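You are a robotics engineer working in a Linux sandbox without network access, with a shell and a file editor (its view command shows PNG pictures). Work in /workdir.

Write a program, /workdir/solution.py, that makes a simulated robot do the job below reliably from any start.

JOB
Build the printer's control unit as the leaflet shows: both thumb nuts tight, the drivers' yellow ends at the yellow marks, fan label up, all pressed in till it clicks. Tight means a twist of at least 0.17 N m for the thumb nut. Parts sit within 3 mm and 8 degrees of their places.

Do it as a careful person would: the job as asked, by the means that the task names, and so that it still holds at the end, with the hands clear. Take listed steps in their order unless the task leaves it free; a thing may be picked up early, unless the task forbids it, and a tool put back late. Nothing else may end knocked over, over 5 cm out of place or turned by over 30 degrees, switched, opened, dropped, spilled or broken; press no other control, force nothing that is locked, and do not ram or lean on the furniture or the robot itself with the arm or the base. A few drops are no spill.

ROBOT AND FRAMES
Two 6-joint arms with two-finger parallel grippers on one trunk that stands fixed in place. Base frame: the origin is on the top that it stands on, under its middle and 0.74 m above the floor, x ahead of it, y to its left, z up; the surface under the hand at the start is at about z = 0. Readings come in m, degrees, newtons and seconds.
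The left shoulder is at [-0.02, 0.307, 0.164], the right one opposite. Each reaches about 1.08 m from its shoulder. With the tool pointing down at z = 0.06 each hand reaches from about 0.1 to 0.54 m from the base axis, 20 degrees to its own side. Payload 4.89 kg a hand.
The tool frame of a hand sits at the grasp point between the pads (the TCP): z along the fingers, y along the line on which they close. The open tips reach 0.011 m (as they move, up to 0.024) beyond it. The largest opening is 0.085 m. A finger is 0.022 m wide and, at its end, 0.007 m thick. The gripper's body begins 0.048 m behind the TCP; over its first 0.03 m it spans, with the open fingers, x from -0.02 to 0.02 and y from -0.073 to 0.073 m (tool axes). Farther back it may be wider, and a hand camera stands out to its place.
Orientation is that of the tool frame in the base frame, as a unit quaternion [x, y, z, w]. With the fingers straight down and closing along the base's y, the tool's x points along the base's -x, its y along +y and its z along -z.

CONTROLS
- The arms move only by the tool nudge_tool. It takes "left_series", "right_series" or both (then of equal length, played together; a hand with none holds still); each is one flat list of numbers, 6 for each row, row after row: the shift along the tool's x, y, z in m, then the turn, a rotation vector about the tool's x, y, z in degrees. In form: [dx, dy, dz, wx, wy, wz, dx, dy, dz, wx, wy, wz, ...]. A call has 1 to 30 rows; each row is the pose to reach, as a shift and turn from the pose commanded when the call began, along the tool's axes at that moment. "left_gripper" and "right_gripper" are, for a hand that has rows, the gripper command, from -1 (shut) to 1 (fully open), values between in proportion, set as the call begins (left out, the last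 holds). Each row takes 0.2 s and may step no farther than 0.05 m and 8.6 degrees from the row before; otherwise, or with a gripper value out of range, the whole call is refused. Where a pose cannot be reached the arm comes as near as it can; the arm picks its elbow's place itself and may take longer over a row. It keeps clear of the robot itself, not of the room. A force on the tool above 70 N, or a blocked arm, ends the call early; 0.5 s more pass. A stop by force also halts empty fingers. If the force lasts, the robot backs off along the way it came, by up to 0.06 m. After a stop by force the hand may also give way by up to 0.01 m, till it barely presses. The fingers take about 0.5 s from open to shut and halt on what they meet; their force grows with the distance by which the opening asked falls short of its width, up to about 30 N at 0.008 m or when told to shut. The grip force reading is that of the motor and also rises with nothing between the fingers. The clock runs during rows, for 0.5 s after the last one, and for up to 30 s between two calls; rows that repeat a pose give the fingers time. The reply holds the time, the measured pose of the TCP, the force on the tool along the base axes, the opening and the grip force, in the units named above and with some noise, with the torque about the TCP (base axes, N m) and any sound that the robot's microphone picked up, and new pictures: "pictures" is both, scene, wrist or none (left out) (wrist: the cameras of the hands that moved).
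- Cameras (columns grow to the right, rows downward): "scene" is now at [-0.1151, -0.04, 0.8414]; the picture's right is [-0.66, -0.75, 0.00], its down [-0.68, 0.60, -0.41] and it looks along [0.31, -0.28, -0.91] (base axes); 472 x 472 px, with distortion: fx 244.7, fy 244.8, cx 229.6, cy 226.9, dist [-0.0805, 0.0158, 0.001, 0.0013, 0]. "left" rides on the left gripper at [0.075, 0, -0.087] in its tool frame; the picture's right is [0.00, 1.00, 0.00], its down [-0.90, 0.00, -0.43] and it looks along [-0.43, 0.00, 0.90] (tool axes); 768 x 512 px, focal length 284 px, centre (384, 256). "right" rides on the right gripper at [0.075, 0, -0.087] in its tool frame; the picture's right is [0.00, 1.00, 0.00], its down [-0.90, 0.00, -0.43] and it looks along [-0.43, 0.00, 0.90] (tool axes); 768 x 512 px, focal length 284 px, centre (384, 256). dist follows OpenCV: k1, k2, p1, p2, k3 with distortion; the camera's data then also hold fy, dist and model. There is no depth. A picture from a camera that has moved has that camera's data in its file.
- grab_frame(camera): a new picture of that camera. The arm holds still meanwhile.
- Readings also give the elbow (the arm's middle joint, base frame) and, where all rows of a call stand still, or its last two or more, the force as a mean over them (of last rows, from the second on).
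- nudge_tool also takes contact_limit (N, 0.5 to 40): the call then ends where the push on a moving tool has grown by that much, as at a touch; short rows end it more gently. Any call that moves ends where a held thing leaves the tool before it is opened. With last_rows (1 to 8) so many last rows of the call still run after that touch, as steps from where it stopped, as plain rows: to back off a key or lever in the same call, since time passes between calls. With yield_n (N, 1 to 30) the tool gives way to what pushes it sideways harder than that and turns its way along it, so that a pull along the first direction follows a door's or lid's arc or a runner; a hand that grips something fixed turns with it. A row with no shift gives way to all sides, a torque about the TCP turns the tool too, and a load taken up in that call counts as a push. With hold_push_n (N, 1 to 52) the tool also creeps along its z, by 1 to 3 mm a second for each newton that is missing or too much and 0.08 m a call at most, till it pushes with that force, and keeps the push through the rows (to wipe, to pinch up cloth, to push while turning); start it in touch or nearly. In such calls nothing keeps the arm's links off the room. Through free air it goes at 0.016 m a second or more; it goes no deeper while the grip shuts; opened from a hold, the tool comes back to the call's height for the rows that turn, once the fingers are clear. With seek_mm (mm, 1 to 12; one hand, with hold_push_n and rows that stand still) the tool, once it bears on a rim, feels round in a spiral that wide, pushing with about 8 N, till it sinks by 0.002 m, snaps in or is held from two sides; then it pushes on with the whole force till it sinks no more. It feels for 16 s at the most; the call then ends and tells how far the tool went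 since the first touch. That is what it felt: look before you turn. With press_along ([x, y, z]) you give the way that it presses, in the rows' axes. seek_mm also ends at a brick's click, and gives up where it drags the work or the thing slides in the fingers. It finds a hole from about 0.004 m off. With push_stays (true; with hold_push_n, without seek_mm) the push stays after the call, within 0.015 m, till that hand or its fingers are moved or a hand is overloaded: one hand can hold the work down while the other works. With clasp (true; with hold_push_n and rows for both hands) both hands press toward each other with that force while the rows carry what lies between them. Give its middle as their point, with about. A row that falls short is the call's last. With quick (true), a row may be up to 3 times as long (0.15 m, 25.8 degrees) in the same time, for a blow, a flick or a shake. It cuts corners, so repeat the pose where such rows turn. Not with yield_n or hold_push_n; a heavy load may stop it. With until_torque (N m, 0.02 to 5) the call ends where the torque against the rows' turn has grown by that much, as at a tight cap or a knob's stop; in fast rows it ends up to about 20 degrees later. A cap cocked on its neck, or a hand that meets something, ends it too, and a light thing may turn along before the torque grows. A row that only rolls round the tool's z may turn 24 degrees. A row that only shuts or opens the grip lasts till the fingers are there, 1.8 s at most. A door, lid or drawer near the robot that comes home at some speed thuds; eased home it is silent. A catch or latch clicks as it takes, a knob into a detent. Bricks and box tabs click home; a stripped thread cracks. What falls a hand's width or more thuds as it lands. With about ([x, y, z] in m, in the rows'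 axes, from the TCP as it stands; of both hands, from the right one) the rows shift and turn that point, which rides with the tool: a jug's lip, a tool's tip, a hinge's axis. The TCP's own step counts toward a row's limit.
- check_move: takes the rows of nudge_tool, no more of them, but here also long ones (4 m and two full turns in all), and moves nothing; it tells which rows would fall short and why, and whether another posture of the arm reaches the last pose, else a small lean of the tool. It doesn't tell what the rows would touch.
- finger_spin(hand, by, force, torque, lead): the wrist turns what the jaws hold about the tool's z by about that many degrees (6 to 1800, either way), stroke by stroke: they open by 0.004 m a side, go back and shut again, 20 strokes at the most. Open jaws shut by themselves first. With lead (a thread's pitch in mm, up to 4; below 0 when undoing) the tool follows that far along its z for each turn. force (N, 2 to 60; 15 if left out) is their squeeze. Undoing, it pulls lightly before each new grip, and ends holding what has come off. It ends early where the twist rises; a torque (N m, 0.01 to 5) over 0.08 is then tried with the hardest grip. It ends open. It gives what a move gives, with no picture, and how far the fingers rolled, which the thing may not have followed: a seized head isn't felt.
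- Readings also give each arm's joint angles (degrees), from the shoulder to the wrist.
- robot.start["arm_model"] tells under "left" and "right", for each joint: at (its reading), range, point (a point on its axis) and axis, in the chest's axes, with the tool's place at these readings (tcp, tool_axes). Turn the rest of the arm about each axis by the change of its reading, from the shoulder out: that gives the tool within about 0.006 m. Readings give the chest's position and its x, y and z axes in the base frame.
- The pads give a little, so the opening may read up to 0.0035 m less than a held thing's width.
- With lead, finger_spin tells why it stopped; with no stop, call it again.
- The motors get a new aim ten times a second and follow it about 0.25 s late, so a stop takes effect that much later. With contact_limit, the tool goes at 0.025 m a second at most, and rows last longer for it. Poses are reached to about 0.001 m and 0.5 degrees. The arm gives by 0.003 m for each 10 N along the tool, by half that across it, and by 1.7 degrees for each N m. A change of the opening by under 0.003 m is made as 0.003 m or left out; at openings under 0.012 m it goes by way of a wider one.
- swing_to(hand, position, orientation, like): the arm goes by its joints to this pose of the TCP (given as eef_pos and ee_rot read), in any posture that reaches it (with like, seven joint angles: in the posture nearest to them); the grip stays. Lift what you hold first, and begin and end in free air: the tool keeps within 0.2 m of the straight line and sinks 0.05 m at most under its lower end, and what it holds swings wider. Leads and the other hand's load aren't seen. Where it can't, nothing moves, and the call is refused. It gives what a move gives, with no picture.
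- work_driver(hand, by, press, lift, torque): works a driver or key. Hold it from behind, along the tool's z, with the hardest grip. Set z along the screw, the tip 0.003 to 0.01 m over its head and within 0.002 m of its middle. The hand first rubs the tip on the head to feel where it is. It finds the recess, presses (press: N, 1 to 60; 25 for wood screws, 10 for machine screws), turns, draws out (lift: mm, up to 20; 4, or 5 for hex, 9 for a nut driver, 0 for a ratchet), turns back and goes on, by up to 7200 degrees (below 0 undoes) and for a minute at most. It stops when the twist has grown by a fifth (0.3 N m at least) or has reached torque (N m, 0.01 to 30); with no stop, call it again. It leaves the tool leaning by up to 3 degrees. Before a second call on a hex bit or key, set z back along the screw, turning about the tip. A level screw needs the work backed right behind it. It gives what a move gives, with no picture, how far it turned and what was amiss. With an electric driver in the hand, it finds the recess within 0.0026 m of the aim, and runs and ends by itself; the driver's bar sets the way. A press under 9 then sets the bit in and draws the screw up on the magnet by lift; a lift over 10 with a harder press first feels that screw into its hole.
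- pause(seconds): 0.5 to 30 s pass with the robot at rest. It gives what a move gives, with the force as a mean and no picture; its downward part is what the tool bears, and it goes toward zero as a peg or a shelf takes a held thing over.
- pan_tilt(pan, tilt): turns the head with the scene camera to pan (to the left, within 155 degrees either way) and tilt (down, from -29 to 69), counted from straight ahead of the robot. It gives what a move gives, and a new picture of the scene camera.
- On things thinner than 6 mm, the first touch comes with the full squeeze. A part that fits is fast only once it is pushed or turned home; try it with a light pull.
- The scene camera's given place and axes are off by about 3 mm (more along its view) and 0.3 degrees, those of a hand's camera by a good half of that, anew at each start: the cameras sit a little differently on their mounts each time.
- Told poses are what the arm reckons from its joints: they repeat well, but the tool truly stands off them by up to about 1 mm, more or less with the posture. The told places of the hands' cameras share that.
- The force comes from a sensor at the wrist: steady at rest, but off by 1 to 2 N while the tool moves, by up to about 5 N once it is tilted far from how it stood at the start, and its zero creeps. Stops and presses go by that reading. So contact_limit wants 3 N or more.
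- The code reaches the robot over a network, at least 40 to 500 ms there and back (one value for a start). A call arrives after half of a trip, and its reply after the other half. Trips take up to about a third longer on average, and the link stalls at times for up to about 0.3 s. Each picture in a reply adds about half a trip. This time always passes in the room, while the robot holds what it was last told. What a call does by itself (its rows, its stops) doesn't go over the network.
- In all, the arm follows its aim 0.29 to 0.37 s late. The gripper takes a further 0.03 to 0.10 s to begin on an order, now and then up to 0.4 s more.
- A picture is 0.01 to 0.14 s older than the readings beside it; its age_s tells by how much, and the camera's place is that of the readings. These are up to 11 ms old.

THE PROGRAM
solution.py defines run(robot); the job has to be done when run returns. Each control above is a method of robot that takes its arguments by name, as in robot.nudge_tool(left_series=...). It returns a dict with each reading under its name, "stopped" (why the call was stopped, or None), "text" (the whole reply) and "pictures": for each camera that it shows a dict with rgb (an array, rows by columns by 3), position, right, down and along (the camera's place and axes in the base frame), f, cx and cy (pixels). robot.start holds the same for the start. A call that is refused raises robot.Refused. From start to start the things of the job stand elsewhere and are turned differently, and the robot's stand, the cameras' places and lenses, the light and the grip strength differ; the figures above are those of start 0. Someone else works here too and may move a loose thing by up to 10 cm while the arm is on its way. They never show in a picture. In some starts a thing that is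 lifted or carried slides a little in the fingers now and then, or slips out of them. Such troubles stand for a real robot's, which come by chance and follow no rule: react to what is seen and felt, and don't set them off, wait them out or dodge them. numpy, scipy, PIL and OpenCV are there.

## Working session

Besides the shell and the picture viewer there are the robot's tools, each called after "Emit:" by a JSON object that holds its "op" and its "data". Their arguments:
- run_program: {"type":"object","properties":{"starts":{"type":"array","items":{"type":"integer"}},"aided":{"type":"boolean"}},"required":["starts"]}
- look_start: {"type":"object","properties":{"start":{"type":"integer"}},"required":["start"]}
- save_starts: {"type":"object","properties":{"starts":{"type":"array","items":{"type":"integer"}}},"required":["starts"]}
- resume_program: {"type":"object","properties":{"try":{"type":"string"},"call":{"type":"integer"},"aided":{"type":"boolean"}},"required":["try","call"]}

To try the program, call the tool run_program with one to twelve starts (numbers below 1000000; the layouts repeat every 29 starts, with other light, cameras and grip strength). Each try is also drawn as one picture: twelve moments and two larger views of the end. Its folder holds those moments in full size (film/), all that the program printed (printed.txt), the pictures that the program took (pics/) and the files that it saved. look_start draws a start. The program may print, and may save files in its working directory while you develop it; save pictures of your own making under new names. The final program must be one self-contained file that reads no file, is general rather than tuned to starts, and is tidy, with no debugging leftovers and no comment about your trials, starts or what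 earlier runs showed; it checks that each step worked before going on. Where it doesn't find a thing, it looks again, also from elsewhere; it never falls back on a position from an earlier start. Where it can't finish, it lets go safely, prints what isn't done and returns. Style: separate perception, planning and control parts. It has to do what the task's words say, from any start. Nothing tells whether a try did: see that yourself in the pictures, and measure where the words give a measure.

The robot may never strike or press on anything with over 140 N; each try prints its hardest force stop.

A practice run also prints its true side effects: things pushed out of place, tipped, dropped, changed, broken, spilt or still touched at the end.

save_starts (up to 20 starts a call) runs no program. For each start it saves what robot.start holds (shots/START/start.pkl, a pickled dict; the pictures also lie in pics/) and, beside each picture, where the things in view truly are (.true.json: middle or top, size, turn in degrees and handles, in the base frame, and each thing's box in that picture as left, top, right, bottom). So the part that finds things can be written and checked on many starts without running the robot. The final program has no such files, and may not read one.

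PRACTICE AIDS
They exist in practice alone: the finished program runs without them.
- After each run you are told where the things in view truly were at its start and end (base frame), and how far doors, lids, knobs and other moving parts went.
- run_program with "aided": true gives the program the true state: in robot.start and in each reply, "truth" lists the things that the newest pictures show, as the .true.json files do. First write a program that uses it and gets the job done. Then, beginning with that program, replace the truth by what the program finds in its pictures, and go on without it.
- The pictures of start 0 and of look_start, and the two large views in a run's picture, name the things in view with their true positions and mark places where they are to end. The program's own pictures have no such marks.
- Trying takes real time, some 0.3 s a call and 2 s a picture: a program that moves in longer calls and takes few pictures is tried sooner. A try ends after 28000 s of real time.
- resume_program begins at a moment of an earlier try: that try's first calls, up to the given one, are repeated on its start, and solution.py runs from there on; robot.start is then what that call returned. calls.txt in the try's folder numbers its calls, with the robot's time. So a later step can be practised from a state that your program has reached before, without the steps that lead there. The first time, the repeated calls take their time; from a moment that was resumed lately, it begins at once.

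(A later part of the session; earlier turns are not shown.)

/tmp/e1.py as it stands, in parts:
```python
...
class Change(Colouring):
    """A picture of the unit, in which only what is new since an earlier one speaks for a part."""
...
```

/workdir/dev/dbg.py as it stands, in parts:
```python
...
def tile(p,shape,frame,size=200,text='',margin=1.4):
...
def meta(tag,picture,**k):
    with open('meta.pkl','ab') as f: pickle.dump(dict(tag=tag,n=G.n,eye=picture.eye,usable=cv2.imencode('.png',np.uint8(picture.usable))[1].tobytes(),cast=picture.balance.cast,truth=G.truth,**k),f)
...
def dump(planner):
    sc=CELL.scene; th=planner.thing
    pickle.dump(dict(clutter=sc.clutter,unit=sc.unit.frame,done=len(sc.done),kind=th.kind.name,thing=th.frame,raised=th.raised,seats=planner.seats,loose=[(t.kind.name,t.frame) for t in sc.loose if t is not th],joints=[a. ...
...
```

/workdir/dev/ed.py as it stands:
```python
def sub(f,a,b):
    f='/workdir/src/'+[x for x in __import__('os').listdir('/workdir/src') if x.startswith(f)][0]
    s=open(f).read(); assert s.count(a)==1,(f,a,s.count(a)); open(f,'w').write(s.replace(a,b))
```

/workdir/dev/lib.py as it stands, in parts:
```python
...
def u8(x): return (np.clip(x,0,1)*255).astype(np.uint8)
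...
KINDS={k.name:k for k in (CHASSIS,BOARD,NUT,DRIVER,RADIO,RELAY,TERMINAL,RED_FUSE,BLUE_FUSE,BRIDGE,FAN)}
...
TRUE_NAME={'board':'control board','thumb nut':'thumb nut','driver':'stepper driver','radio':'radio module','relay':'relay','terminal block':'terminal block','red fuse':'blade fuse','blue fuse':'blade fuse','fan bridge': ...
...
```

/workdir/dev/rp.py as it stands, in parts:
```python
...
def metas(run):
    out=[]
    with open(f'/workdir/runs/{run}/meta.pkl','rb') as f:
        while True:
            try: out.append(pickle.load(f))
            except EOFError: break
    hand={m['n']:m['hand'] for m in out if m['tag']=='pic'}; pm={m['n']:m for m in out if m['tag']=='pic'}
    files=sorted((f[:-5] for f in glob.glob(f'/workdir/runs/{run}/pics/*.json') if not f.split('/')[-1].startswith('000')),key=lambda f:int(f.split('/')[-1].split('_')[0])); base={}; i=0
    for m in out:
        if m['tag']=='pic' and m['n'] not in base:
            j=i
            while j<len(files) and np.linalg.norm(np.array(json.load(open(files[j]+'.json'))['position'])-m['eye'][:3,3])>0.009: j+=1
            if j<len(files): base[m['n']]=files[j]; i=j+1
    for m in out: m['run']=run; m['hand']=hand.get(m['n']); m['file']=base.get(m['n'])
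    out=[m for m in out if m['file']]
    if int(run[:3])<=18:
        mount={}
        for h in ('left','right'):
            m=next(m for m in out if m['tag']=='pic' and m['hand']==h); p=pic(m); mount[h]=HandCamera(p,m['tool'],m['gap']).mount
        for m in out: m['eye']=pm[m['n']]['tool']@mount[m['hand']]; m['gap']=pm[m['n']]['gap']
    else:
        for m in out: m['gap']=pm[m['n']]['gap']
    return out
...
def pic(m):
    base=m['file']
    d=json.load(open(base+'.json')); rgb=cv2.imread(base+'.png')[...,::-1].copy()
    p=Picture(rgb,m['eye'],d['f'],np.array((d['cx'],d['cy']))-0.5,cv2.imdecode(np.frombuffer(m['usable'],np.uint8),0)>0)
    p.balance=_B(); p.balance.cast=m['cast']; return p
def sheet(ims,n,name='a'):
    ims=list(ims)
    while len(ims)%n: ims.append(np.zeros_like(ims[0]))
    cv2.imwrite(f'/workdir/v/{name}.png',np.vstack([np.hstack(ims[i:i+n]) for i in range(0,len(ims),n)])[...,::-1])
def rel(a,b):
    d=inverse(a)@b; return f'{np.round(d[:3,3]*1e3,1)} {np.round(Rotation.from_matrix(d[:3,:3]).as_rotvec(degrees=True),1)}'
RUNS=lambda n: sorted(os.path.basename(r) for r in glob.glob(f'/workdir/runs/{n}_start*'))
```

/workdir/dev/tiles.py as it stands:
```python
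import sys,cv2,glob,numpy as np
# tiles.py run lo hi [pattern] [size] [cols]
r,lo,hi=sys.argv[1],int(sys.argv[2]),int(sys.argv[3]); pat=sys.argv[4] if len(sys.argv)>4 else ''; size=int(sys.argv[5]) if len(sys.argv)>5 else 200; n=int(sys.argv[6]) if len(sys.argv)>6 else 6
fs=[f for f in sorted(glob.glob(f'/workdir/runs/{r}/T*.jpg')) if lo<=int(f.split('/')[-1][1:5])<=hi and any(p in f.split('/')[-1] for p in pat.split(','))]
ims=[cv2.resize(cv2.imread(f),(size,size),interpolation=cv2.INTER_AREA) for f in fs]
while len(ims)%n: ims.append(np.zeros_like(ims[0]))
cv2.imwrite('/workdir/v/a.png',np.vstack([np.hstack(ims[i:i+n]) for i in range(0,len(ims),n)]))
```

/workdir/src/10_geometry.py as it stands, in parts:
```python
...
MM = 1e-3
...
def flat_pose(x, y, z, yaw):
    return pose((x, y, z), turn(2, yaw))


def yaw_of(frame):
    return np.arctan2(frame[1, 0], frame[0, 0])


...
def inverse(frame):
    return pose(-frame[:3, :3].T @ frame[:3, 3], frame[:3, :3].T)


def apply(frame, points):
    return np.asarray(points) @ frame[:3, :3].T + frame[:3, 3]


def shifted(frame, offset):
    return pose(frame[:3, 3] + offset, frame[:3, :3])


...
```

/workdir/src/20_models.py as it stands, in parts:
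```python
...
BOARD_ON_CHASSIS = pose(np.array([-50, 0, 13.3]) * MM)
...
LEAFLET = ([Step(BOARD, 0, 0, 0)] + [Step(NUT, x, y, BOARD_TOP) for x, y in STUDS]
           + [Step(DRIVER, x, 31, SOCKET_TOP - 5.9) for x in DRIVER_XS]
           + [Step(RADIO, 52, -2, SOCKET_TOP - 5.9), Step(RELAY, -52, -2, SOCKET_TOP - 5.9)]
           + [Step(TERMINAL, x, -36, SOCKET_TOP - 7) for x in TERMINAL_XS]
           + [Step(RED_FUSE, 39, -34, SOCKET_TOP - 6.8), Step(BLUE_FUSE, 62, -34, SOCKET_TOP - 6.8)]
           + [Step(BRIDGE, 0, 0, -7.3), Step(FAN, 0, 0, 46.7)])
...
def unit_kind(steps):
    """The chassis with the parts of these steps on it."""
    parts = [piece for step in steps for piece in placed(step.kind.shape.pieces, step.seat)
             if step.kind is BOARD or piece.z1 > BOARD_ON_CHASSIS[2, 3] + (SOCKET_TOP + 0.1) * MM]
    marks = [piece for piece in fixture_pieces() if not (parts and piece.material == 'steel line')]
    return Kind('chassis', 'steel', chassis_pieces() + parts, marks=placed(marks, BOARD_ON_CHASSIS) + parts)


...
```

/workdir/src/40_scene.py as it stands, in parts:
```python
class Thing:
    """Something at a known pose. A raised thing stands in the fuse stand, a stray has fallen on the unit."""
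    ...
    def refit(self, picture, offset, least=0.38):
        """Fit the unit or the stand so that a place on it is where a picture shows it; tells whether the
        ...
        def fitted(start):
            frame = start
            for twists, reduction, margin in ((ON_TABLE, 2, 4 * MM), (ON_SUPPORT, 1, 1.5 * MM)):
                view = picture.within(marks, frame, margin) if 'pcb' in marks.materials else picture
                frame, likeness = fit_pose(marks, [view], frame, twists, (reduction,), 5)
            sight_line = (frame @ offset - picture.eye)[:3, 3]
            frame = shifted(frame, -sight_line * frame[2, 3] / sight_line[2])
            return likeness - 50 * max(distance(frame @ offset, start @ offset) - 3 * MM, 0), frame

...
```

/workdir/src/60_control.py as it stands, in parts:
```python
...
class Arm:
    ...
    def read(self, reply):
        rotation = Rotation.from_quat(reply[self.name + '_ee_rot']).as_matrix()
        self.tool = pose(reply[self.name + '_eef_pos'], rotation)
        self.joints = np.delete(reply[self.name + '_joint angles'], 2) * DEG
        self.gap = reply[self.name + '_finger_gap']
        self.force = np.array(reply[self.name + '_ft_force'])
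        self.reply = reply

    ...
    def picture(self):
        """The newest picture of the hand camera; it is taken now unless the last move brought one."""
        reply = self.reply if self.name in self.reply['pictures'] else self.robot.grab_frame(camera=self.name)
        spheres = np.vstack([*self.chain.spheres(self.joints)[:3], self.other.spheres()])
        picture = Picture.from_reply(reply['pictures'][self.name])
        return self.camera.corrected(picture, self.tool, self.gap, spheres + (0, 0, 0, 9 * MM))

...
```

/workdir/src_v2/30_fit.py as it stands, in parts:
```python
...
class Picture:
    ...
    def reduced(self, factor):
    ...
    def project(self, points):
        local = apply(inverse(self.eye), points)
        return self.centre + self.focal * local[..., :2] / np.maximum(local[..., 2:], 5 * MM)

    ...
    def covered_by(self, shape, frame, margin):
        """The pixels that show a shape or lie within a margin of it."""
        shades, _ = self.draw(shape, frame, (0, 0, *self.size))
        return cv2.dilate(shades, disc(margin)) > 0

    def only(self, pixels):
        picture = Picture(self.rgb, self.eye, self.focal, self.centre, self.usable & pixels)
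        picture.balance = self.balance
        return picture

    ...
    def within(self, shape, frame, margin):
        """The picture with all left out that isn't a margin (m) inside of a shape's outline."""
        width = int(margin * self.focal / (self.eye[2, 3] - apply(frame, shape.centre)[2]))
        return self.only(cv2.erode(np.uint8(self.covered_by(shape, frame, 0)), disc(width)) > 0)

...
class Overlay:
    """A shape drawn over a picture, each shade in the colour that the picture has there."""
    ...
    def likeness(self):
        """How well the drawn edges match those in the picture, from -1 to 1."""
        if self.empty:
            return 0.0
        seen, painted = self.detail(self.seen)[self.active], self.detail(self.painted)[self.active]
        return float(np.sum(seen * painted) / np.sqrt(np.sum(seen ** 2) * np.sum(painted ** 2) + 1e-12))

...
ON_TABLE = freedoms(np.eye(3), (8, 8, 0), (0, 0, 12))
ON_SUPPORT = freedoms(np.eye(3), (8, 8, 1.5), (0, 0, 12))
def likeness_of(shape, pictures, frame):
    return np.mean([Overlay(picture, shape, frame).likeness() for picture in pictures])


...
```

```bash
cd /workdir; sed 's/array//g; s/  */ /g' runs/027_start206/log.txt | cut -c1-200 | head -50; sed 's/array//g; s/  */ /g' runs/027_start207/log.txt | cut -c1-200 | head -22;  python dev/tiles.py 027_start206 0 100 unit,hand 330 4
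```

```text
[0 0s] ===== board wall 3 cpu 2 mem 49
[12 51s] refit chassis True 0.73 [ 1.4 -0.6 -0.9] [0. 0. 0.1] z 0.0 5.6s
[12 51s] survey [ 0.3284 -0.1333 0. ] -91 ['board', 'fan bridge', 'fuse stand'] 111s
[14 57s] plan board left final lean 0 0 w 16.0 area 323 [ 0.3295 -0.0834] 25.1s
[17 72s] see board L0.06 A-0.82 B0.64 NO [0.2099 0.2042 0.0155] [0. 0. 1.] [-0.1 15.4 1.6] [ -0. -0. -102.1] []
[18 80s] examine board L0.03 A-0.73 B0.61 NO [0.2115 0.2008 0.0136] [0. 0. 1.] [-3.7 16.5 -0.3] [ 0. 0. 118.2] []
[18 80s] TROUBLE the board is not where it was ['carry_out', 'move_on', 'pick']
[30 133s] refit chassis True 0.71 [2.4 0.3 0.1] [0. 0. 0.1] z 0.0 0.8s
[30 133s] survey [ 0.3284 -0.1333 0. ] -91 ['board', 'fan bridge', 'fuse stand'] 84s
[32 138s] stray board None 9s
[32 138s] plan board left final lean 20 20 w 16.0 area 282 [ 0.3297 -0.0833] 0.6s
[35 149s] see board L0.67 A0.63 B1.00 OK [0.1527 0.1553 0.0131] [0. 0. 1.] [ 0.4 1. -0.7] [ 0. 0. -0.1] [('control board', [-0.7, 0.7, 0.9], 0)]
[39 161s] picked 0.0161
[40 165s] inhand board 0.66 [0.8 0.1 0.7] [-0. -0. -0.]
[40 165s] refit chassis True 0.93 [0. 0. 0.] [0. 0. 0.] z 0.0 0.1s
[41 171s] inhand board 0.63 [0.9 0. 0.8] [-0. -0. -0.]
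[41 171s] refit chassis True 0.64 [-4.8 -0.4 0. ] [ 0. 0. -0.] z 0.0 1.2s
[67 222s] feel board False rim 13.3 probes 24 moved [-0.3 -0.4 1.9] F [-0.1 -0.3 -0.9]
[67 222s] feed board False short 0.0 calls 25 [-0.4 0.4 15.2] [-0.1 -0. 0. ] tool [ 4.8 -0.4 -0. ]
[68 222s] inhand board 0.66 [0.7 0.1 0.9] [-0. -0. -0.]
[68 222s] refit chassis True 0.54 [-0.7 -0.1 -0. ] [0. 0. 0.2] z 0.0 0.5s
[94 272s] feel board False rim 13.0 probes 24 moved [ 0.1 -0.7 1.5] F [-0.5 -0.7 -0.9]
[94 272s] feed board False short 0.0 calls 25 [ 0.4 0.5 14.5] [-0.1 -0. -0.1] tool [ 5.4 -0.5 -0. ]
[94 272s] TROUBLE the board does not go in ['carry_out', 'move_on', 'seat_part', 'insert']
[97 278s] inhand board 0.63 [ 0.1 -0.1 0. ] [-0. -0. 0.]
[99 285s] let_go board foot z -1.3 F [ 0.2 -1.1 0.9]
[116 332s] refit chassis True 0.73 [ 1.1 -1.9 -0.2] [0. 0. 0.1] z 0.0 0.9s
[116 332s] survey [ 0.3284 -0.1336 0. ] -91 ['board', 'fan bridge', 'fuse stand'] 53s
[118 337s] stray board None 7s
[118 337s] plan board left final lean 20 20 w 16.0 area 282 [ 0.3295 -0.0836] 0.4s
[121 347s] see board L0.65 A0.62 B1.00 OK [0.1537 0.1539 0.0131] [0. 0. 1.] [ 0.5 0.4 -0.6] [ 0. 0. -0.2] [('control board', [-0.7, 0.1, 0.9], 0)]
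[125 357s] picked 0.0161
[126 361s] inhand board 0.62 [0.8 0. 0.9] [-0. -0. 0.]
[126 361s] refit chassis True 0.93 [0. 0. 0.] [0. 0. 0.] z 0.0 0.0s
[127 366s] inhand board 0.59 [0.9 0. 0.9] [0. 0. 0.]
[127 366s] refit chassis True 0.65 [-5.7 -0.6 -0. ] [ 0. 0. -0.2] z 0.0 0.6s
[153 417s] feel board False rim 13.2 probes 24 moved [-0.4 0. 1.6] F [-0.2 -0.9 -1. ]
[153 417s] feed board False short 0.0 calls 25 [-0.5 0.6 14.8] [0.2 0.4 0.1] tool [ 4.4 -0.6 -0. ]
[154 417s] inhand board 0.6 [0.7 0. 0.9] [ 0. 0. -0.]
[154 417s] refit chassis True 0.54 [-0.1 0.2 0. ] [0. 0. 0.1] z 0.0 0.4s
[180 467s] feel board False rim 13.1 probes 24 moved [-0.5 0.1 1.7] F [ 0. -0.2 -1.5]
[180 467s] feed board False short 0.0 calls 25 [-0.6 0.1 14.8] [-0.2 -0.2 0.1] tool [ 4.6 -0.1 -0. ]
[180 467s] TROUBLE the board does not go in ['carry_out', 'move_on', 'seat_part', 'insert']
[183 472s] inhand board 0.61 [-0. -0.1 0.1] [-0. -0. 0.]
[185 480s] let_go board foot z -1.4 F [-0.1 -1. 1.4]
[202 530s] refit chassis True 0.72 [ 1.2 -1.1 -0.7] [0. 0. 0.3] z 0.0 3.8s
[202 530s] survey [ 0.3283 -0.1336 0. ] -91 ['board', 'fan bridge', 'fuse stand'] 74s
[204 535s] stray board None 12s
[204 535s] plan board left final lean 20 20 w 34.0 area 211 [ 0.3295 -0.0836] 1.1s
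[207 546s] see board L0.63 A0.63 B1.00 OK [0.1546 0.155 0.0126] [0. 0. 1.] [ 1.1 -0.2 -1.2] [ 0. 0. -0.1] [('control board', [-0.6, -1.0, 1.4], 0)]
[0 0s] ===== board wall 2 cpu 1 mem 49
[12 50s] refit chassis True 0.78 [ 1.5 -0.3 0.2] [0. 0. 0.2] z 0.0 1.5s
[12 50s] survey [ 0.2093 -0.312 0. ] 92 ['board', 'fan bridge', 'fuse stand'] 86s
[14 56s] plan board left final lean 0 0 w 34.0 area 230 [ 0.2108 -0.362 ] 20.7s
[17 70s] see board L0.32 A0.39 B0.95 NO [ 0.15 -0.0385 0.0147] [0. 0. 1.] [-0.3 1.4 1.3] [ 0. 0. -0.2] [('control board', [-2.0, -0.5, -0.7], 0)]
[18 77s] examine board L0.65 A0.61 B0.99 OK [ 0.148 -0.0381 0.013 ] [0. 0. 1.] [ 0.1 -0.6 -0.4] [ 0. 0. -0.1] [('control board', [0.0, -0.9, 1.0], 0)]
[22 90s] picked 0.034
[23 95s] inhand board 0.61 [-0.5 -2.2 -0.1] [-0. -0. -0.]
[23 95s] refit chassis False 0.44 [0. 0. 0.] [0. 0. 0.] z 0.0 4.3s
[23 95s] TROUBLE the chassis is not where it was ['carry_out', 'move_on', 'seat_part', 'insert']
[26 110s] inhand board NONE 0.25 [0. 0. 0.] [0. 0. 0.]
[28 123s] let_go board foot z -0.7 F [0.2 0.3 1.4]
[45 178s] refit chassis True 0.79 [ 0.2 1.2 -0.1] [0. 0. 0.1] z 0.0 0.9s
[45 178s] survey [ 0.2095 -0.3121 0. ] 92 ['board', 'fan bridge', 'fuse stand'] 62s
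[47 184s] stray board None 8s
[47 184s] plan board left final lean 0 0 w 34.0 area 230 [ 0.2109 -0.3621] 0.3s
[50 194s] see board L0.62 A0.48 B0.99 OK [ 0.1704 -0.0442 0.0133] [0. 0. 1.] [ 0.9 -0.2 -1.1] [0. 0. 0.1] [('control board', [-0.4, -0.8, 0.7], 0)]
[54 207s] picked 0.034
[55 211s] inhand board 0.63 [ 0.2 -2.4 0. ] [-0. -0. -0.]
[55 211s] refit chassis True 0.78 [ 1.3 -0.7 0. ] [0. 0. 0.1] z 0.0 1.0s
[56 221s] inhand board 0.62 [ 0.3 -2.4 0.1] [ 0. 0. -0.]
[56 221s] refit chassis True 0.76 [-0. 0.2 -0. ] [ 0. 0. -0.] z 0.0 0.5s
```

View /workdir/v/a.png

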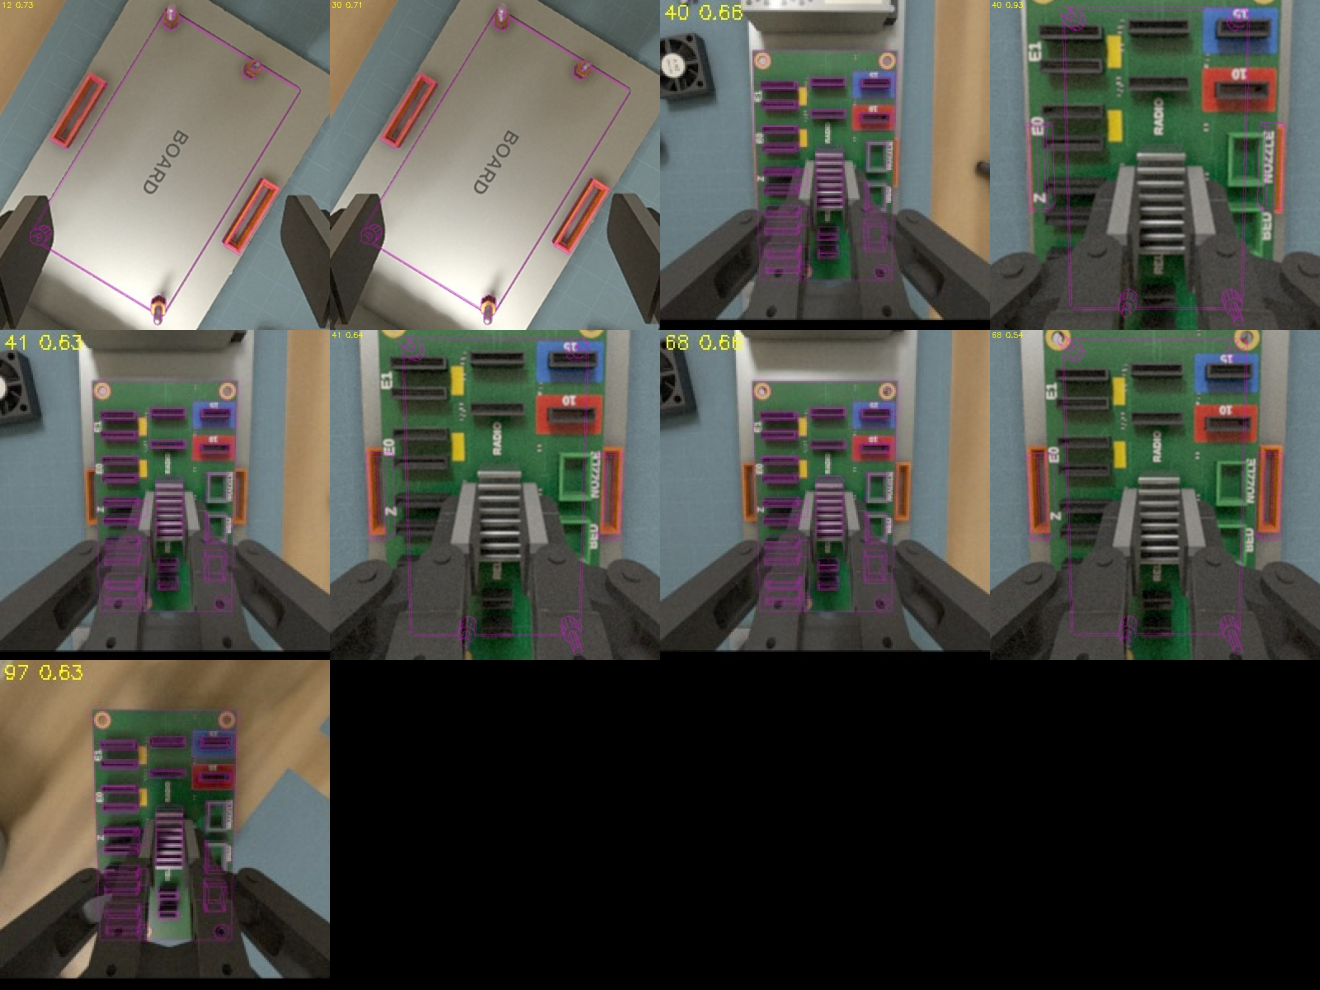

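```bash
cd /workdir; cat > dev/t128.py <<'EOF'
exec(open('/workdir/dev/rp.py').read())
cv2.setNumThreads(1); ims=[]
_fp=fit_pose
def fit_pose(shape,pictures,guess,twists,reductions=(2,1),rounds=6):
    f,l=_fp(shape,pictures,guess,twists,reductions,rounds); print('   fit',reductions,len(twists),rel(B@BOARD_ON_CHASSIS,f@BOARD_ON_CHASSIS),round(l,2)); return f,l
for run,ns in (('027_start206',(41,127)),('027_start207',(23,55))):
  for m in metas(run):
    if m['tag']=='refit' and m['n'] in ns:
        p=pic(m); B=m['before']; th=Thing(unit_kind([]),B); print(run,m['n'],np.sum(p.covered_by(th.kind.marks,B,0)&p.usable),Overlay(p,th.kind.marks,B).likeness()); th.refit(p,m['offset'])
        q=p.only(p.usable); q.rgb=np.where(p.usable[...,None],p.rgb,p.rgb//3)
        ims+=[tile(q,th.kind.marks,f,480,margin=0.9) for f in (B,m['frame'])]
sheet(ims[:2]+ims[4:6],2)
EOF
python dev/t128.py; grep -h "refit chassis" runs/025_*/log.txt | head -0; for r in runs/025_* runs/027_*; do sed -n '1,/result/p' $r/log.txt | grep -E "refit|feed" | tail -n +2 | sed 's/  */ /g' | awk '{printf "%s | ", substr($0, index($0,$3), 52)}' | sed 's/refit chassis//g'| cut -c1-230; echo; done
```

```text
027_start206 41 2030 0.6517298817634583
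   fit (2,) 3 [-1.2 -0.5  0. ] [0.  0.  0.1] 0.92
   fit (1,) 4 [-5.1 -0.4 -1.1] [ 0.  0. -0.] 0.72
027_start206 127 2011 0.5988194346427917
   fit (2,) 3 [-1.6 -0.7 -0. ] [ 0.   0.  -0.2] 0.92
   fit (1,) 4 [-6.1 -0.6 -1.3] [ 0.   0.  -0.2] 0.75
027_start207 23 3362 0.4386645257472992
   fit (2,) 3 [ 1.4 -0.6  0. ] [0.  0.  0.1] 0.86
   fit (1,) 4 [1.1 0.4 1. ] [ 0.   0.  -0.1] 0.31
   fit (4, 2) 3 [ 0.6 -0.6  0. ] [0.  0.  0.8] 0.36
   fit (2,) 3 [ 1.4 -0.7  0. ] [ 0.  0. -0.] 0.87
   fit (1,) 4 [0.9 0.5 1.1] [0.  0.  0.2] 0.29
027_start207 55 2809 0.45391374826431274
   fit (2,) 3 [ 1.6 -0.7  0. ] [ 0.   0.  -0.1] 0.89
   fit (1,) 4 [ 1.3 -0.8  0.1] [0.  0.  0.1] 0.78
 True 0.75 [0. 0. 0.] [0. 0. 0.] z 0.0  |  True 0.81 [-0.2 0.8 0. ] [ 0. 0. -0.3] | feed board True short 0.0 calls 1 [0.6 0.3 0.4] [ 0. | 

 True 0.76 [0.1 1.4 0. ] [ 0. 0. -0.3]  |  True 0.66 [ 0.1 -0. 0. ] [ 0. 0. -0.]  | feed board True short 0.0 calls 1 [ 0.4 -0.3 0.3] [  | 

 True 0.0 [0. 0. 0.] [0. 0. 0.] z 0.0 0 |  True 0.85 [ 0.2 -0.1 0. ] [ 0. 0. -0.2 | feed board True short 0.0 calls 1 [-0.2 0. 0.5] [ 0. | 

 True 0.0 [0. 0. 0.] [0. 0. 0.] z 0.0 0 |  True 0.8 [0.1 0.2 0. ] [ 0. 0. -0.2] z | feed board True short 0.0 calls 5 [-0.9 -0.1 -0.4] [ | 

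 True 0.0 [0. 0. 0.] [0. 0. 0.] z 0.0 0 |  True 0.81 [1. 0.6 0. ] [ 0. 0. -0.4] z | feed board True short 0.0 calls 1 [ 0. -0.2 1.1] [ 0 | 

 True 0.0 [0. 0. 0.] [0. 0. 0.] z -0.0  |  True 0.52 [ 2.8 0.4 -0. ] [ 0. 0. -0.4 |  True 0.7 [-0.1 -1.3 -3. ] [0. 0. 0.2]  |  True 0.0 [0. 0. 0.] [0. 0. 0.] z -0.0  |  True 0.49 [ 2.7 0.8 -0. ] [ 0. 0. -0.5 | feed board False sho

 True 0.0 [0. 0. 0.] [0. 0. 0.] z 0.0 0 |  True 0.84 [-1.2 1. -0. ] [ 0. 0. -0.3] | feed board True short 0.0 calls 1 [-0. 0.1 0.4] [ 0. | 

 True 0.91 [0. 0. 0.] [0. 0. 0.] z 0.0  |  True 0.86 [-1. -0.9 -0. ] [ 0. 0. -0.3 | feed board True short 0.0 calls 1 [-0.3 0.5 0.1] [-0 | 

 True 0.83 [-0.9 0.5 0. ] [0. 0. 0.] z  |  True 0.86 [-0.2 -0. 0. ] [ 0. 0. -0.1] | feed board True short 0.0 calls 3 [-0.2 0.2 0.6] [-0 | 

 True 0.75 [-0.4 -1. -0.1] [0. 0. 0.2]  |  True 0.73 [ 0.1 -0.8 -1.2] [0. 0. 0.1] |  True 0.74 [ 0.3 -1. -0.6] [0. 0. 0.3]  | 

 True 0.95 [0. 0. 0.] [0. 0. 0.] z 0.0  |  True 0.79 [-1. -0.1 0. ] [ 0. 0. -0.1] | feed board True short 0.0 calls 1 [-0. 0.5 0.6] [-0. | 

 True 0.68 [-0.9 1.1 0.3] [0. 0. 0.2] z |  True 0.65 [-1.1 1.5 1. ] [0. 0. 0.1] z |  True 0.0 [0. 0. 0.] [0. 0. 0.] z 0.0 0 |  True 0.76 [ 1.1 -0.3 0. ] [ 0. 0. -0.] | feed board True short 0.0 calls 1 [-0.9 -1.2 -0.2] [ | 

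 True 0.66 [0. 0. 0.] [0. 0. 0.] z 0.0  |  True 0.85 [-0.4 -0.1 0. ] [ 0. 0. -0.1 | feed board False short 0.0 calls 25 [ 0.2 -0.1 18.9] |  True 0.75 [0.4 0. 0. ] [0. 0. 0.2] z 0 | feed board True short 0.0 calls 5 [0.3 0.1 4.6] [

 True 0.71 [2.4 0.3 0.1] [0. 0. 0.1] z  |  True 0.93 [0. 0. 0.] [0. 0. 0.] z 0.0  |  True 0.64 [-4.8 -0.4 0. ] [ 0. 0. -0.] | feed board False short 0.0 calls 25 [-0.4 0.4 15.2]  |  True 0.54 [-0.7 -0.1 -0. ] [0. 0. 0.2] | feed bo

 False 0.44 [0. 0. 0.] [0. 0. 0.] z 0.0 |  True 0.79 [ 0.2 1.2 -0.1] [0. 0. 0.1]  |  True 0.78 [ 1.3 -0.7 0. ] [0. 0. 0.1]  |  True 0.76 [-0. 0.2 -0. ] [ 0. 0. -0.]  | feed board True short 0.0 calls 1 [-0.1 0.2 0. ] [-0 | 

 True 0.67 [0. 0. 0.] [0. 0. 0.] z 0.0  |  True 0.86 [ 0.7 -0.9 0. ] [ 0. 0. -0.] | feed board True short 0.0 calls 1 [ 0.2 -0.3 0.4] [- | 

 True 0.82 [0. 0. 0.] [0. 0. 0.] z 0.0  |  True 0.8 [ 0.5 -0.6 0. ] [ 0. 0. -0.1] | feed board True short 0.0 calls 5 [-0.5 -0.1 0.7] [- | 

 True 0.9 [0. 0. 0.] [0. 0. 0.] z 0.0 0 |  True 0.79 [-0.4 0.2 -0. ] [ 0. 0. -0.1 | feed board True short 0.0 calls 1 [-0.1 0.3 0. ] [ 0 | 

 True 0.0 [0. 0. 0.] [0. 0. 0.] z 0.0 0 |  True 0.83 [ 0.3 -1. -0. ] [0. 0. 0.1]  | feed board True short 0.0 calls 1 [0.2 0.5 0.1] [ 0. | 

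 True 0.0 [0. 0. 0.] [0. 0. 0.] z 0.0 0 |  True 0.74 [-0.6 -0.2 0. ] [ 0. 0. -0.3 | feed board True short 0.0 calls 1 [-0.4 0.1 0.7] [-0 | 

 True 0.61 [ 0.8 -0.4 -0.7] [0. 0. 0.2] |  True 0.42 [0. 0. 0.] [0. 0. 0.] z 0.0  |  True 0.73 [ 0.4 0.2 -0. ] [ 0. 0. -0.1 | feed board True short 0.0 calls 1 [-0.3 0.4 0.5] [ 0 | 

 True 0.7 [0. 0. 0.] [0. 0. 0.] z 0.0 0 |  True 0.67 [0.9 0.2 0. ] [ 0. 0. -0.2]  | feed board True short 0.0 calls 14 [-0.7 -0.3 2.8] [ | 
```

View /workdir/v/a.png

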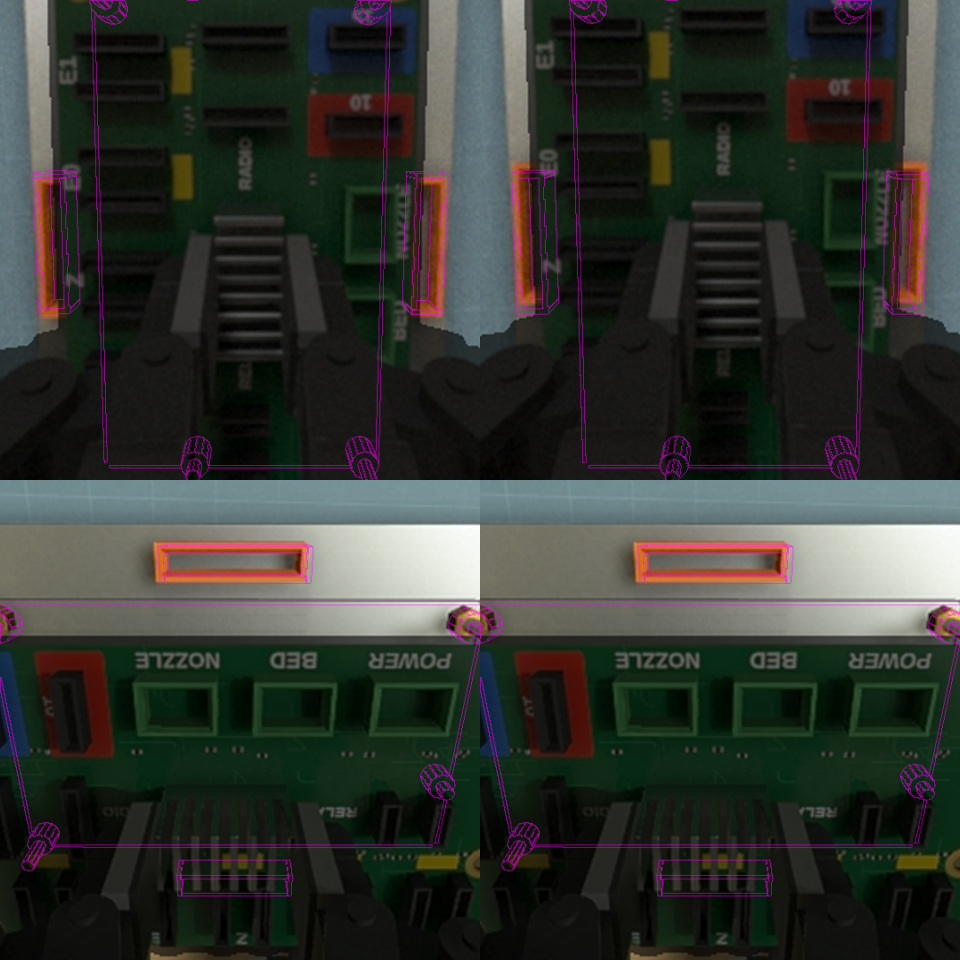

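```bash
cd /workdir; cat > dev/t129.py <<'EOF'
exec(open('/workdir/dev/rp.py').read())
cv2.setNumThreads(1)
def stages(th,picture,offset):
    marks, level = th.kind.marks, flat_pose(*th.frame[:2, 3], 0, yaw_of(th.frame))
    if np.sum(picture.covered_by(marks, level, 0) & picture.usable) < 1000: return None
    frame=level; out=[]
    for twists, reduction, margin in ((ON_TABLE, 2, 4 * MM), (ON_SUPPORT, 1, 1.5 * MM)):
        view = picture.within(marks, frame, margin) if 'pcb' in marks.materials else picture
        frame, l = fit_pose(marks, [view], frame, twists, (reduction,), 5); out.append(frame)
    L=[[Overlay(view.reduced(k),marks,f).likeness() for k in (2,1)] for f in out]
    f=out[1]; s=(f@offset-picture.eye)[:3,3]; f=shifted(f,-s*f[2,3]/s[2])
    return np.array(L),(out[0]@offset-level@offset)[:2,3]*1e3,(f@offset-level@offset)[:2,3]*1e3,out[1][2,3]*1e3
n=0
for run in (RUNS('025')+RUNS('027'))[int(sys.argv[1])::2]:
  for m in metas(run):
    if m['tag']=='refit' and m['kind']=='chassis' and (len(m['steps'])==0 or m['n']%4==0):
        r=stages(Thing(unit_kind([LEAFLET[i] for i in m['steps']]),m['before']),pic(m),m['offset']); 
        if r is None: continue
        L,a,b,z=r; n+=1
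        if np.linalg.norm(a-b)>1.3 or L[0].sum()>L[1].sum()+0.03: print(run[-3:],m['n'],len(m['steps']),'coarse',L[0].round(2),a.round(1),'fine',L[1].round(2),b.round(1),round(z,1),'COARSE' if L[0].sum()>L[1].sum() else '')
print(n)
EOF
(timeout 250 python dev/t129.py 0 > /tmp/o0 & timeout 250 python dev/t129.py 1 > /tmp/o1; wait); cat /tmp/o0 /tmp/o1
```

```text
203 24 0 coarse [0.91 0.79] [-0.1  1.2] fine [0.88 0.62] [-0.1  1. ] 1.2 COARSE
207 23 0 coarse [0.87 0.75] [0.6 1.4] fine [0.71 0.41] [-0.9  1.1] 1.0 COARSE
68
189 168 2 coarse [0.54 0.35] [-1.4  1.4] fine [0.65 0.48] [0.1 0. ] 3.7 
189 264 3 coarse [0.38 0.23] [ 1.4 -2.6] fine [0.51 0.37] [ 0.7 -1.1] 3.2 
189 480 4 coarse [0.52 0.37] [1.8 0.5] fine [0.73 0.68] [2.9 2.7] 5.6 
189 716 9 coarse [0.65 0.36] [1.5 1.2] fine [0.74 0.58] [ 0.1 -0.4] 5.0 
206 30 0 coarse [0.68 0.37] [ 1.  -0.2] fine [0.82 0.73] [ 0.2 -2.5] 0.4 
206 41 0 coarse [0.92 0.78] [-0.5  1.3] fine [0.77 0.72] [-0.3  4.8] -1.1 COARSE
206 68 0 coarse [0.89 0.68] [-0.1 -2.9] fine [0.72 0.68] [-0.1  0.7] -1.2 COARSE
206 127 0 coarse [0.92 0.77] [-0.6  1.6] fine [0.8  0.74] [-0.5  5.7] -1.3 COARSE
206 154 0 coarse [0.89 0.68] [ 0.2 -3.4] fine [0.69 0.66] [0.2 0.1] -1.2 COARSE
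206 202 0 coarse [0.59 0.4 ] [-0.4  2.7] fine [0.69 0.44] [-1.4  1.5] 0.2 
206 213 0 coarse [0.51 0.37] [11.8 -2.4] fine [0.55 0.37] [10.3 -1.7] -0.0 
206 214 0 coarse [0.72 0.61] [ 1.  -3.5] fine [0.83 0.78] [1.  0.8] -0.7 
210 12 0 coarse [0.81 0.6 ] [-0.2  0.3] fine [0.61 0.35] [1.2 0.6] 0.7 COARSE
212 24 0 coarse [0.9  0.79] [0.4 1. ] fine [0.75 0.44] [-1.2  1.3] 0.8 COARSE
75
```

```bash
cd /workdir; cat > /tmp/e3.py <<'EOF'
exec(open('/workdir/dev/ed.py').read())
sub('40','''            frame = start
            for twists, reduction, margin in ((ON_TABLE, 2, 4 * MM), (ON_SUPPORT, 1, 1.5 * MM)):
                view = picture.within(marks, frame, margin) if 'pcb' in marks.materials else picture
                frame, likeness = fit_pose(marks, [view], frame, twists, (reduction,), 5)
''','''            frames = [start]
            for twists, reduction, margin in ((ON_TABLE, 2, 4 * MM), (ON_SUPPORT, 1, 1.5 * MM)):
                view = picture.within(marks, frames[-1], margin) if 'pcb' in marks.materials else picture
                frames.append(fit_pose(marks, [view], frames[-1], twists, (reduction,), 5)[0])
            coarse, fine = ([likeness_of(marks, [view.reduced(f)], frame) for f in (1, 2)] for frame in frames[1:])
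            likeness, frame = (coarse[0], frames[1]) if sum(coarse) > sum(fine) + 0.05 else (fine[0], frames[2])
''')
EOF
python /tmp/e3.py; cat > dev/st.py <<'EOF'
exec(open('/workdir/dev/rp.py').read())
cv2.setNumThreads(1)
def cases():
    out=[]
    for run in RUNS('026')[1:]+RUNS('027'):
        raw=[]
        with open(f'/workdir/runs/{run}/meta.pkl','rb') as f:
            while True:
                try: raw.append(pickle.load(f))
                except EOFError: break
        P=[m for m in metas(run) if m['tag']=='pic']
        for m in raw:
            if m['tag']!='stray': continue
            old=[p for p in P if p['n']<=m['watch']][-2:]; new=[p for p in P if m['first']<p['n']<=m['n']]
            U=m['unit']; kind=KINDS[m['kind']]; T=None; best=1e9
            for p in new:
                for t in p['truth'] or []:
                    if t['name']==TRUE_NAME[m['kind']]:
                        l=np.abs(apply(inverse(U),t['centre']))[:2]; d=max(l[0]-0.152,l[1]-0.072)-0.2*t['centre'][2]
                        if d<best and d<0.02: best,T=d,t
            out.append(dict(run=run,n=m['n'],kind=m['kind'],old=old,new=new,unit=U,steps=m['steps'],frame=m['frame'],true=T))
    return out
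if not os.path.exists('/tmp/cases.pkl'): pickle.dump(cases(),open('/tmp/cases.pkl','wb'))
C=pickle.load(open('/tmp/cases.pkl','rb'))
def load(c):
    base=Thing(unit_kind([LEAFLET[i] for i in c['steps']]),c['unit'])
    return KINDS[c['kind']],[Change(pic(a),pic(b),base) for a,b in zip(c['new'],c['old'])],[pic(m) for m in c['new'][2:]]
def crop(p,point,half,size,mask=None,text=''):
    u,v=p.project(point); h=half*p.focal/np.linalg.norm(p.eye[:3,3]-point); f=size/(2*h)
    M=np.array([[f,0,size/2-f*u],[0,f,size/2-f*v]]); im=cv2.warpAffine(u8((p.rgb/255.)**0.75*np.where(p.usable,1,0.5)[...,None]),M,(size,size),flags=cv2.INTER_CUBIC)
    if mask is not None:
        k=cv2.warpAffine(np.uint8(mask),M,(size,size),flags=cv2.INTER_NEAREST); im[cv2.morphologyEx(k,cv2.MORPH_GRADIENT,np.ones((2,2)))>0]=(0,255,255)
    cv2.putText(im,text,(2,10),0,0.35,(255,255,0),1); return im
EOF
cat > dev/t130.py <<'EOF'
exec(open('/workdir/dev/st.py').read())
ims=[]
for i,c in enumerate(C):
    T=c['true']; kind=KINDS[c['kind']]; e=None if T is None or c['frame'] is None else np.round((apply(c['frame'],kind.shape.centre)-T['centre'])*1e3,1)
    bad=(T is None)!=(c['frame'] is None) or (e is not None and (np.linalg.norm(e)>4.5 or abs(np.degrees(np.arccos(c['frame'][2,2]))-T['tilt'])>25))
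    if bad:
        print(i,c['run'][-3:],c['n'],c['kind'],T and (T['centre'],T['tilt']),e)
        if i not in map(int,sys.argv[1:]):
            kind,ch,cl=load(c); pt=np.array(T['centre']) if T else apply(c['frame'],kind.shape.centre)
            ims+=[crop(x.picture,pt,0.06+kind.shape.radius*0.6,160,x.changed,f"{i} {c['kind']}") for x in ch]
print(len(C)); sheet(ims,8)
EOF
python dev/t130.py
```

```text
0 196 33 board ([0.217, -0.354, 0.04], 10) [-1.2 -3.2 -5.5]
1 196 72 thumb nut ([0.177, -0.295, 0.023], 180) [ 2.3 -0.9 -2.1]
3 203 89 thumb nut ([0.318, -0.409, 0.025], 180) [-1.9  0.4 -5.3]
4 203 118 thumb nut ([0.318, -0.409, 0.025], 180) [ 0.8 -1.7 -4.3]
6 204 64 board ([0.275, -0.047, 0.046], 15) [ 2.4 11.4 -5.2]
7 204 100 red fuse ([0.293, -0.045, 0.009], 90) [-6.8  1.7  1.4]
8 204 111 red fuse ([0.293, -0.045, 0.009], 90) [-6.9  1.8  1.6]
9 204 133 red fuse ([0.293, -0.045, 0.009], 90) [-6.8  1.9  1.5]
10 204 156 driver ([0.284, -0.182, 0.037], 79) [-1.1 -0.5  5.6]
17 207 84 terminal block None None
18 207 98 terminal block None None
20 207 160 relay ([0.252, -0.336, 0.034], 90) [-2.   3.4 -6.9]
23 208 80 red fuse None None
24 208 93 red fuse None None
25 208 106 red fuse None None
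27 208 166 thumb nut ([0.27, 0.013, 0.015], 180) [ 1.7 -0.2 -4.2]
28 208 178 thumb nut ([0.27, 0.013, 0.015], 180) [ 0.3 -2.1 -6.8]
29 208 189 thumb nut ([0.27, 0.013, 0.015], 180) [ 1.1 -1.6 -5.8]
31 209 56 fan ([0.346, -0.382, 0.042], 26) [-0.2 -2.4 -7.3]
36 210 59 fan None None
39 210 155 relay ([0.274, -0.002, 0.031], 149) [  4.6   6.  -24. ]
40 210 168 relay ([0.274, -0.002, 0.031], 149) [ 4.7 -7.9  4. ]
46 212 69 radio ([0.303, -0.489, 0.015], 100) [ 0.1 -0.2 -4.9]
53 213 73 driver ([0.326, -0.461, 0.026], 105) [  0.3   1.9 -13.4]
55 213 128 radio ([0.399, -0.586, 0.015], 100) [ -8.5 -10.5  22.4]
56 213 141 radio ([0.399, -0.586, 0.015], 100) [-5.7 -6.8 10.2]
57 213 174 fan ([0.352, -0.537, 0.032], 0) None
65
```

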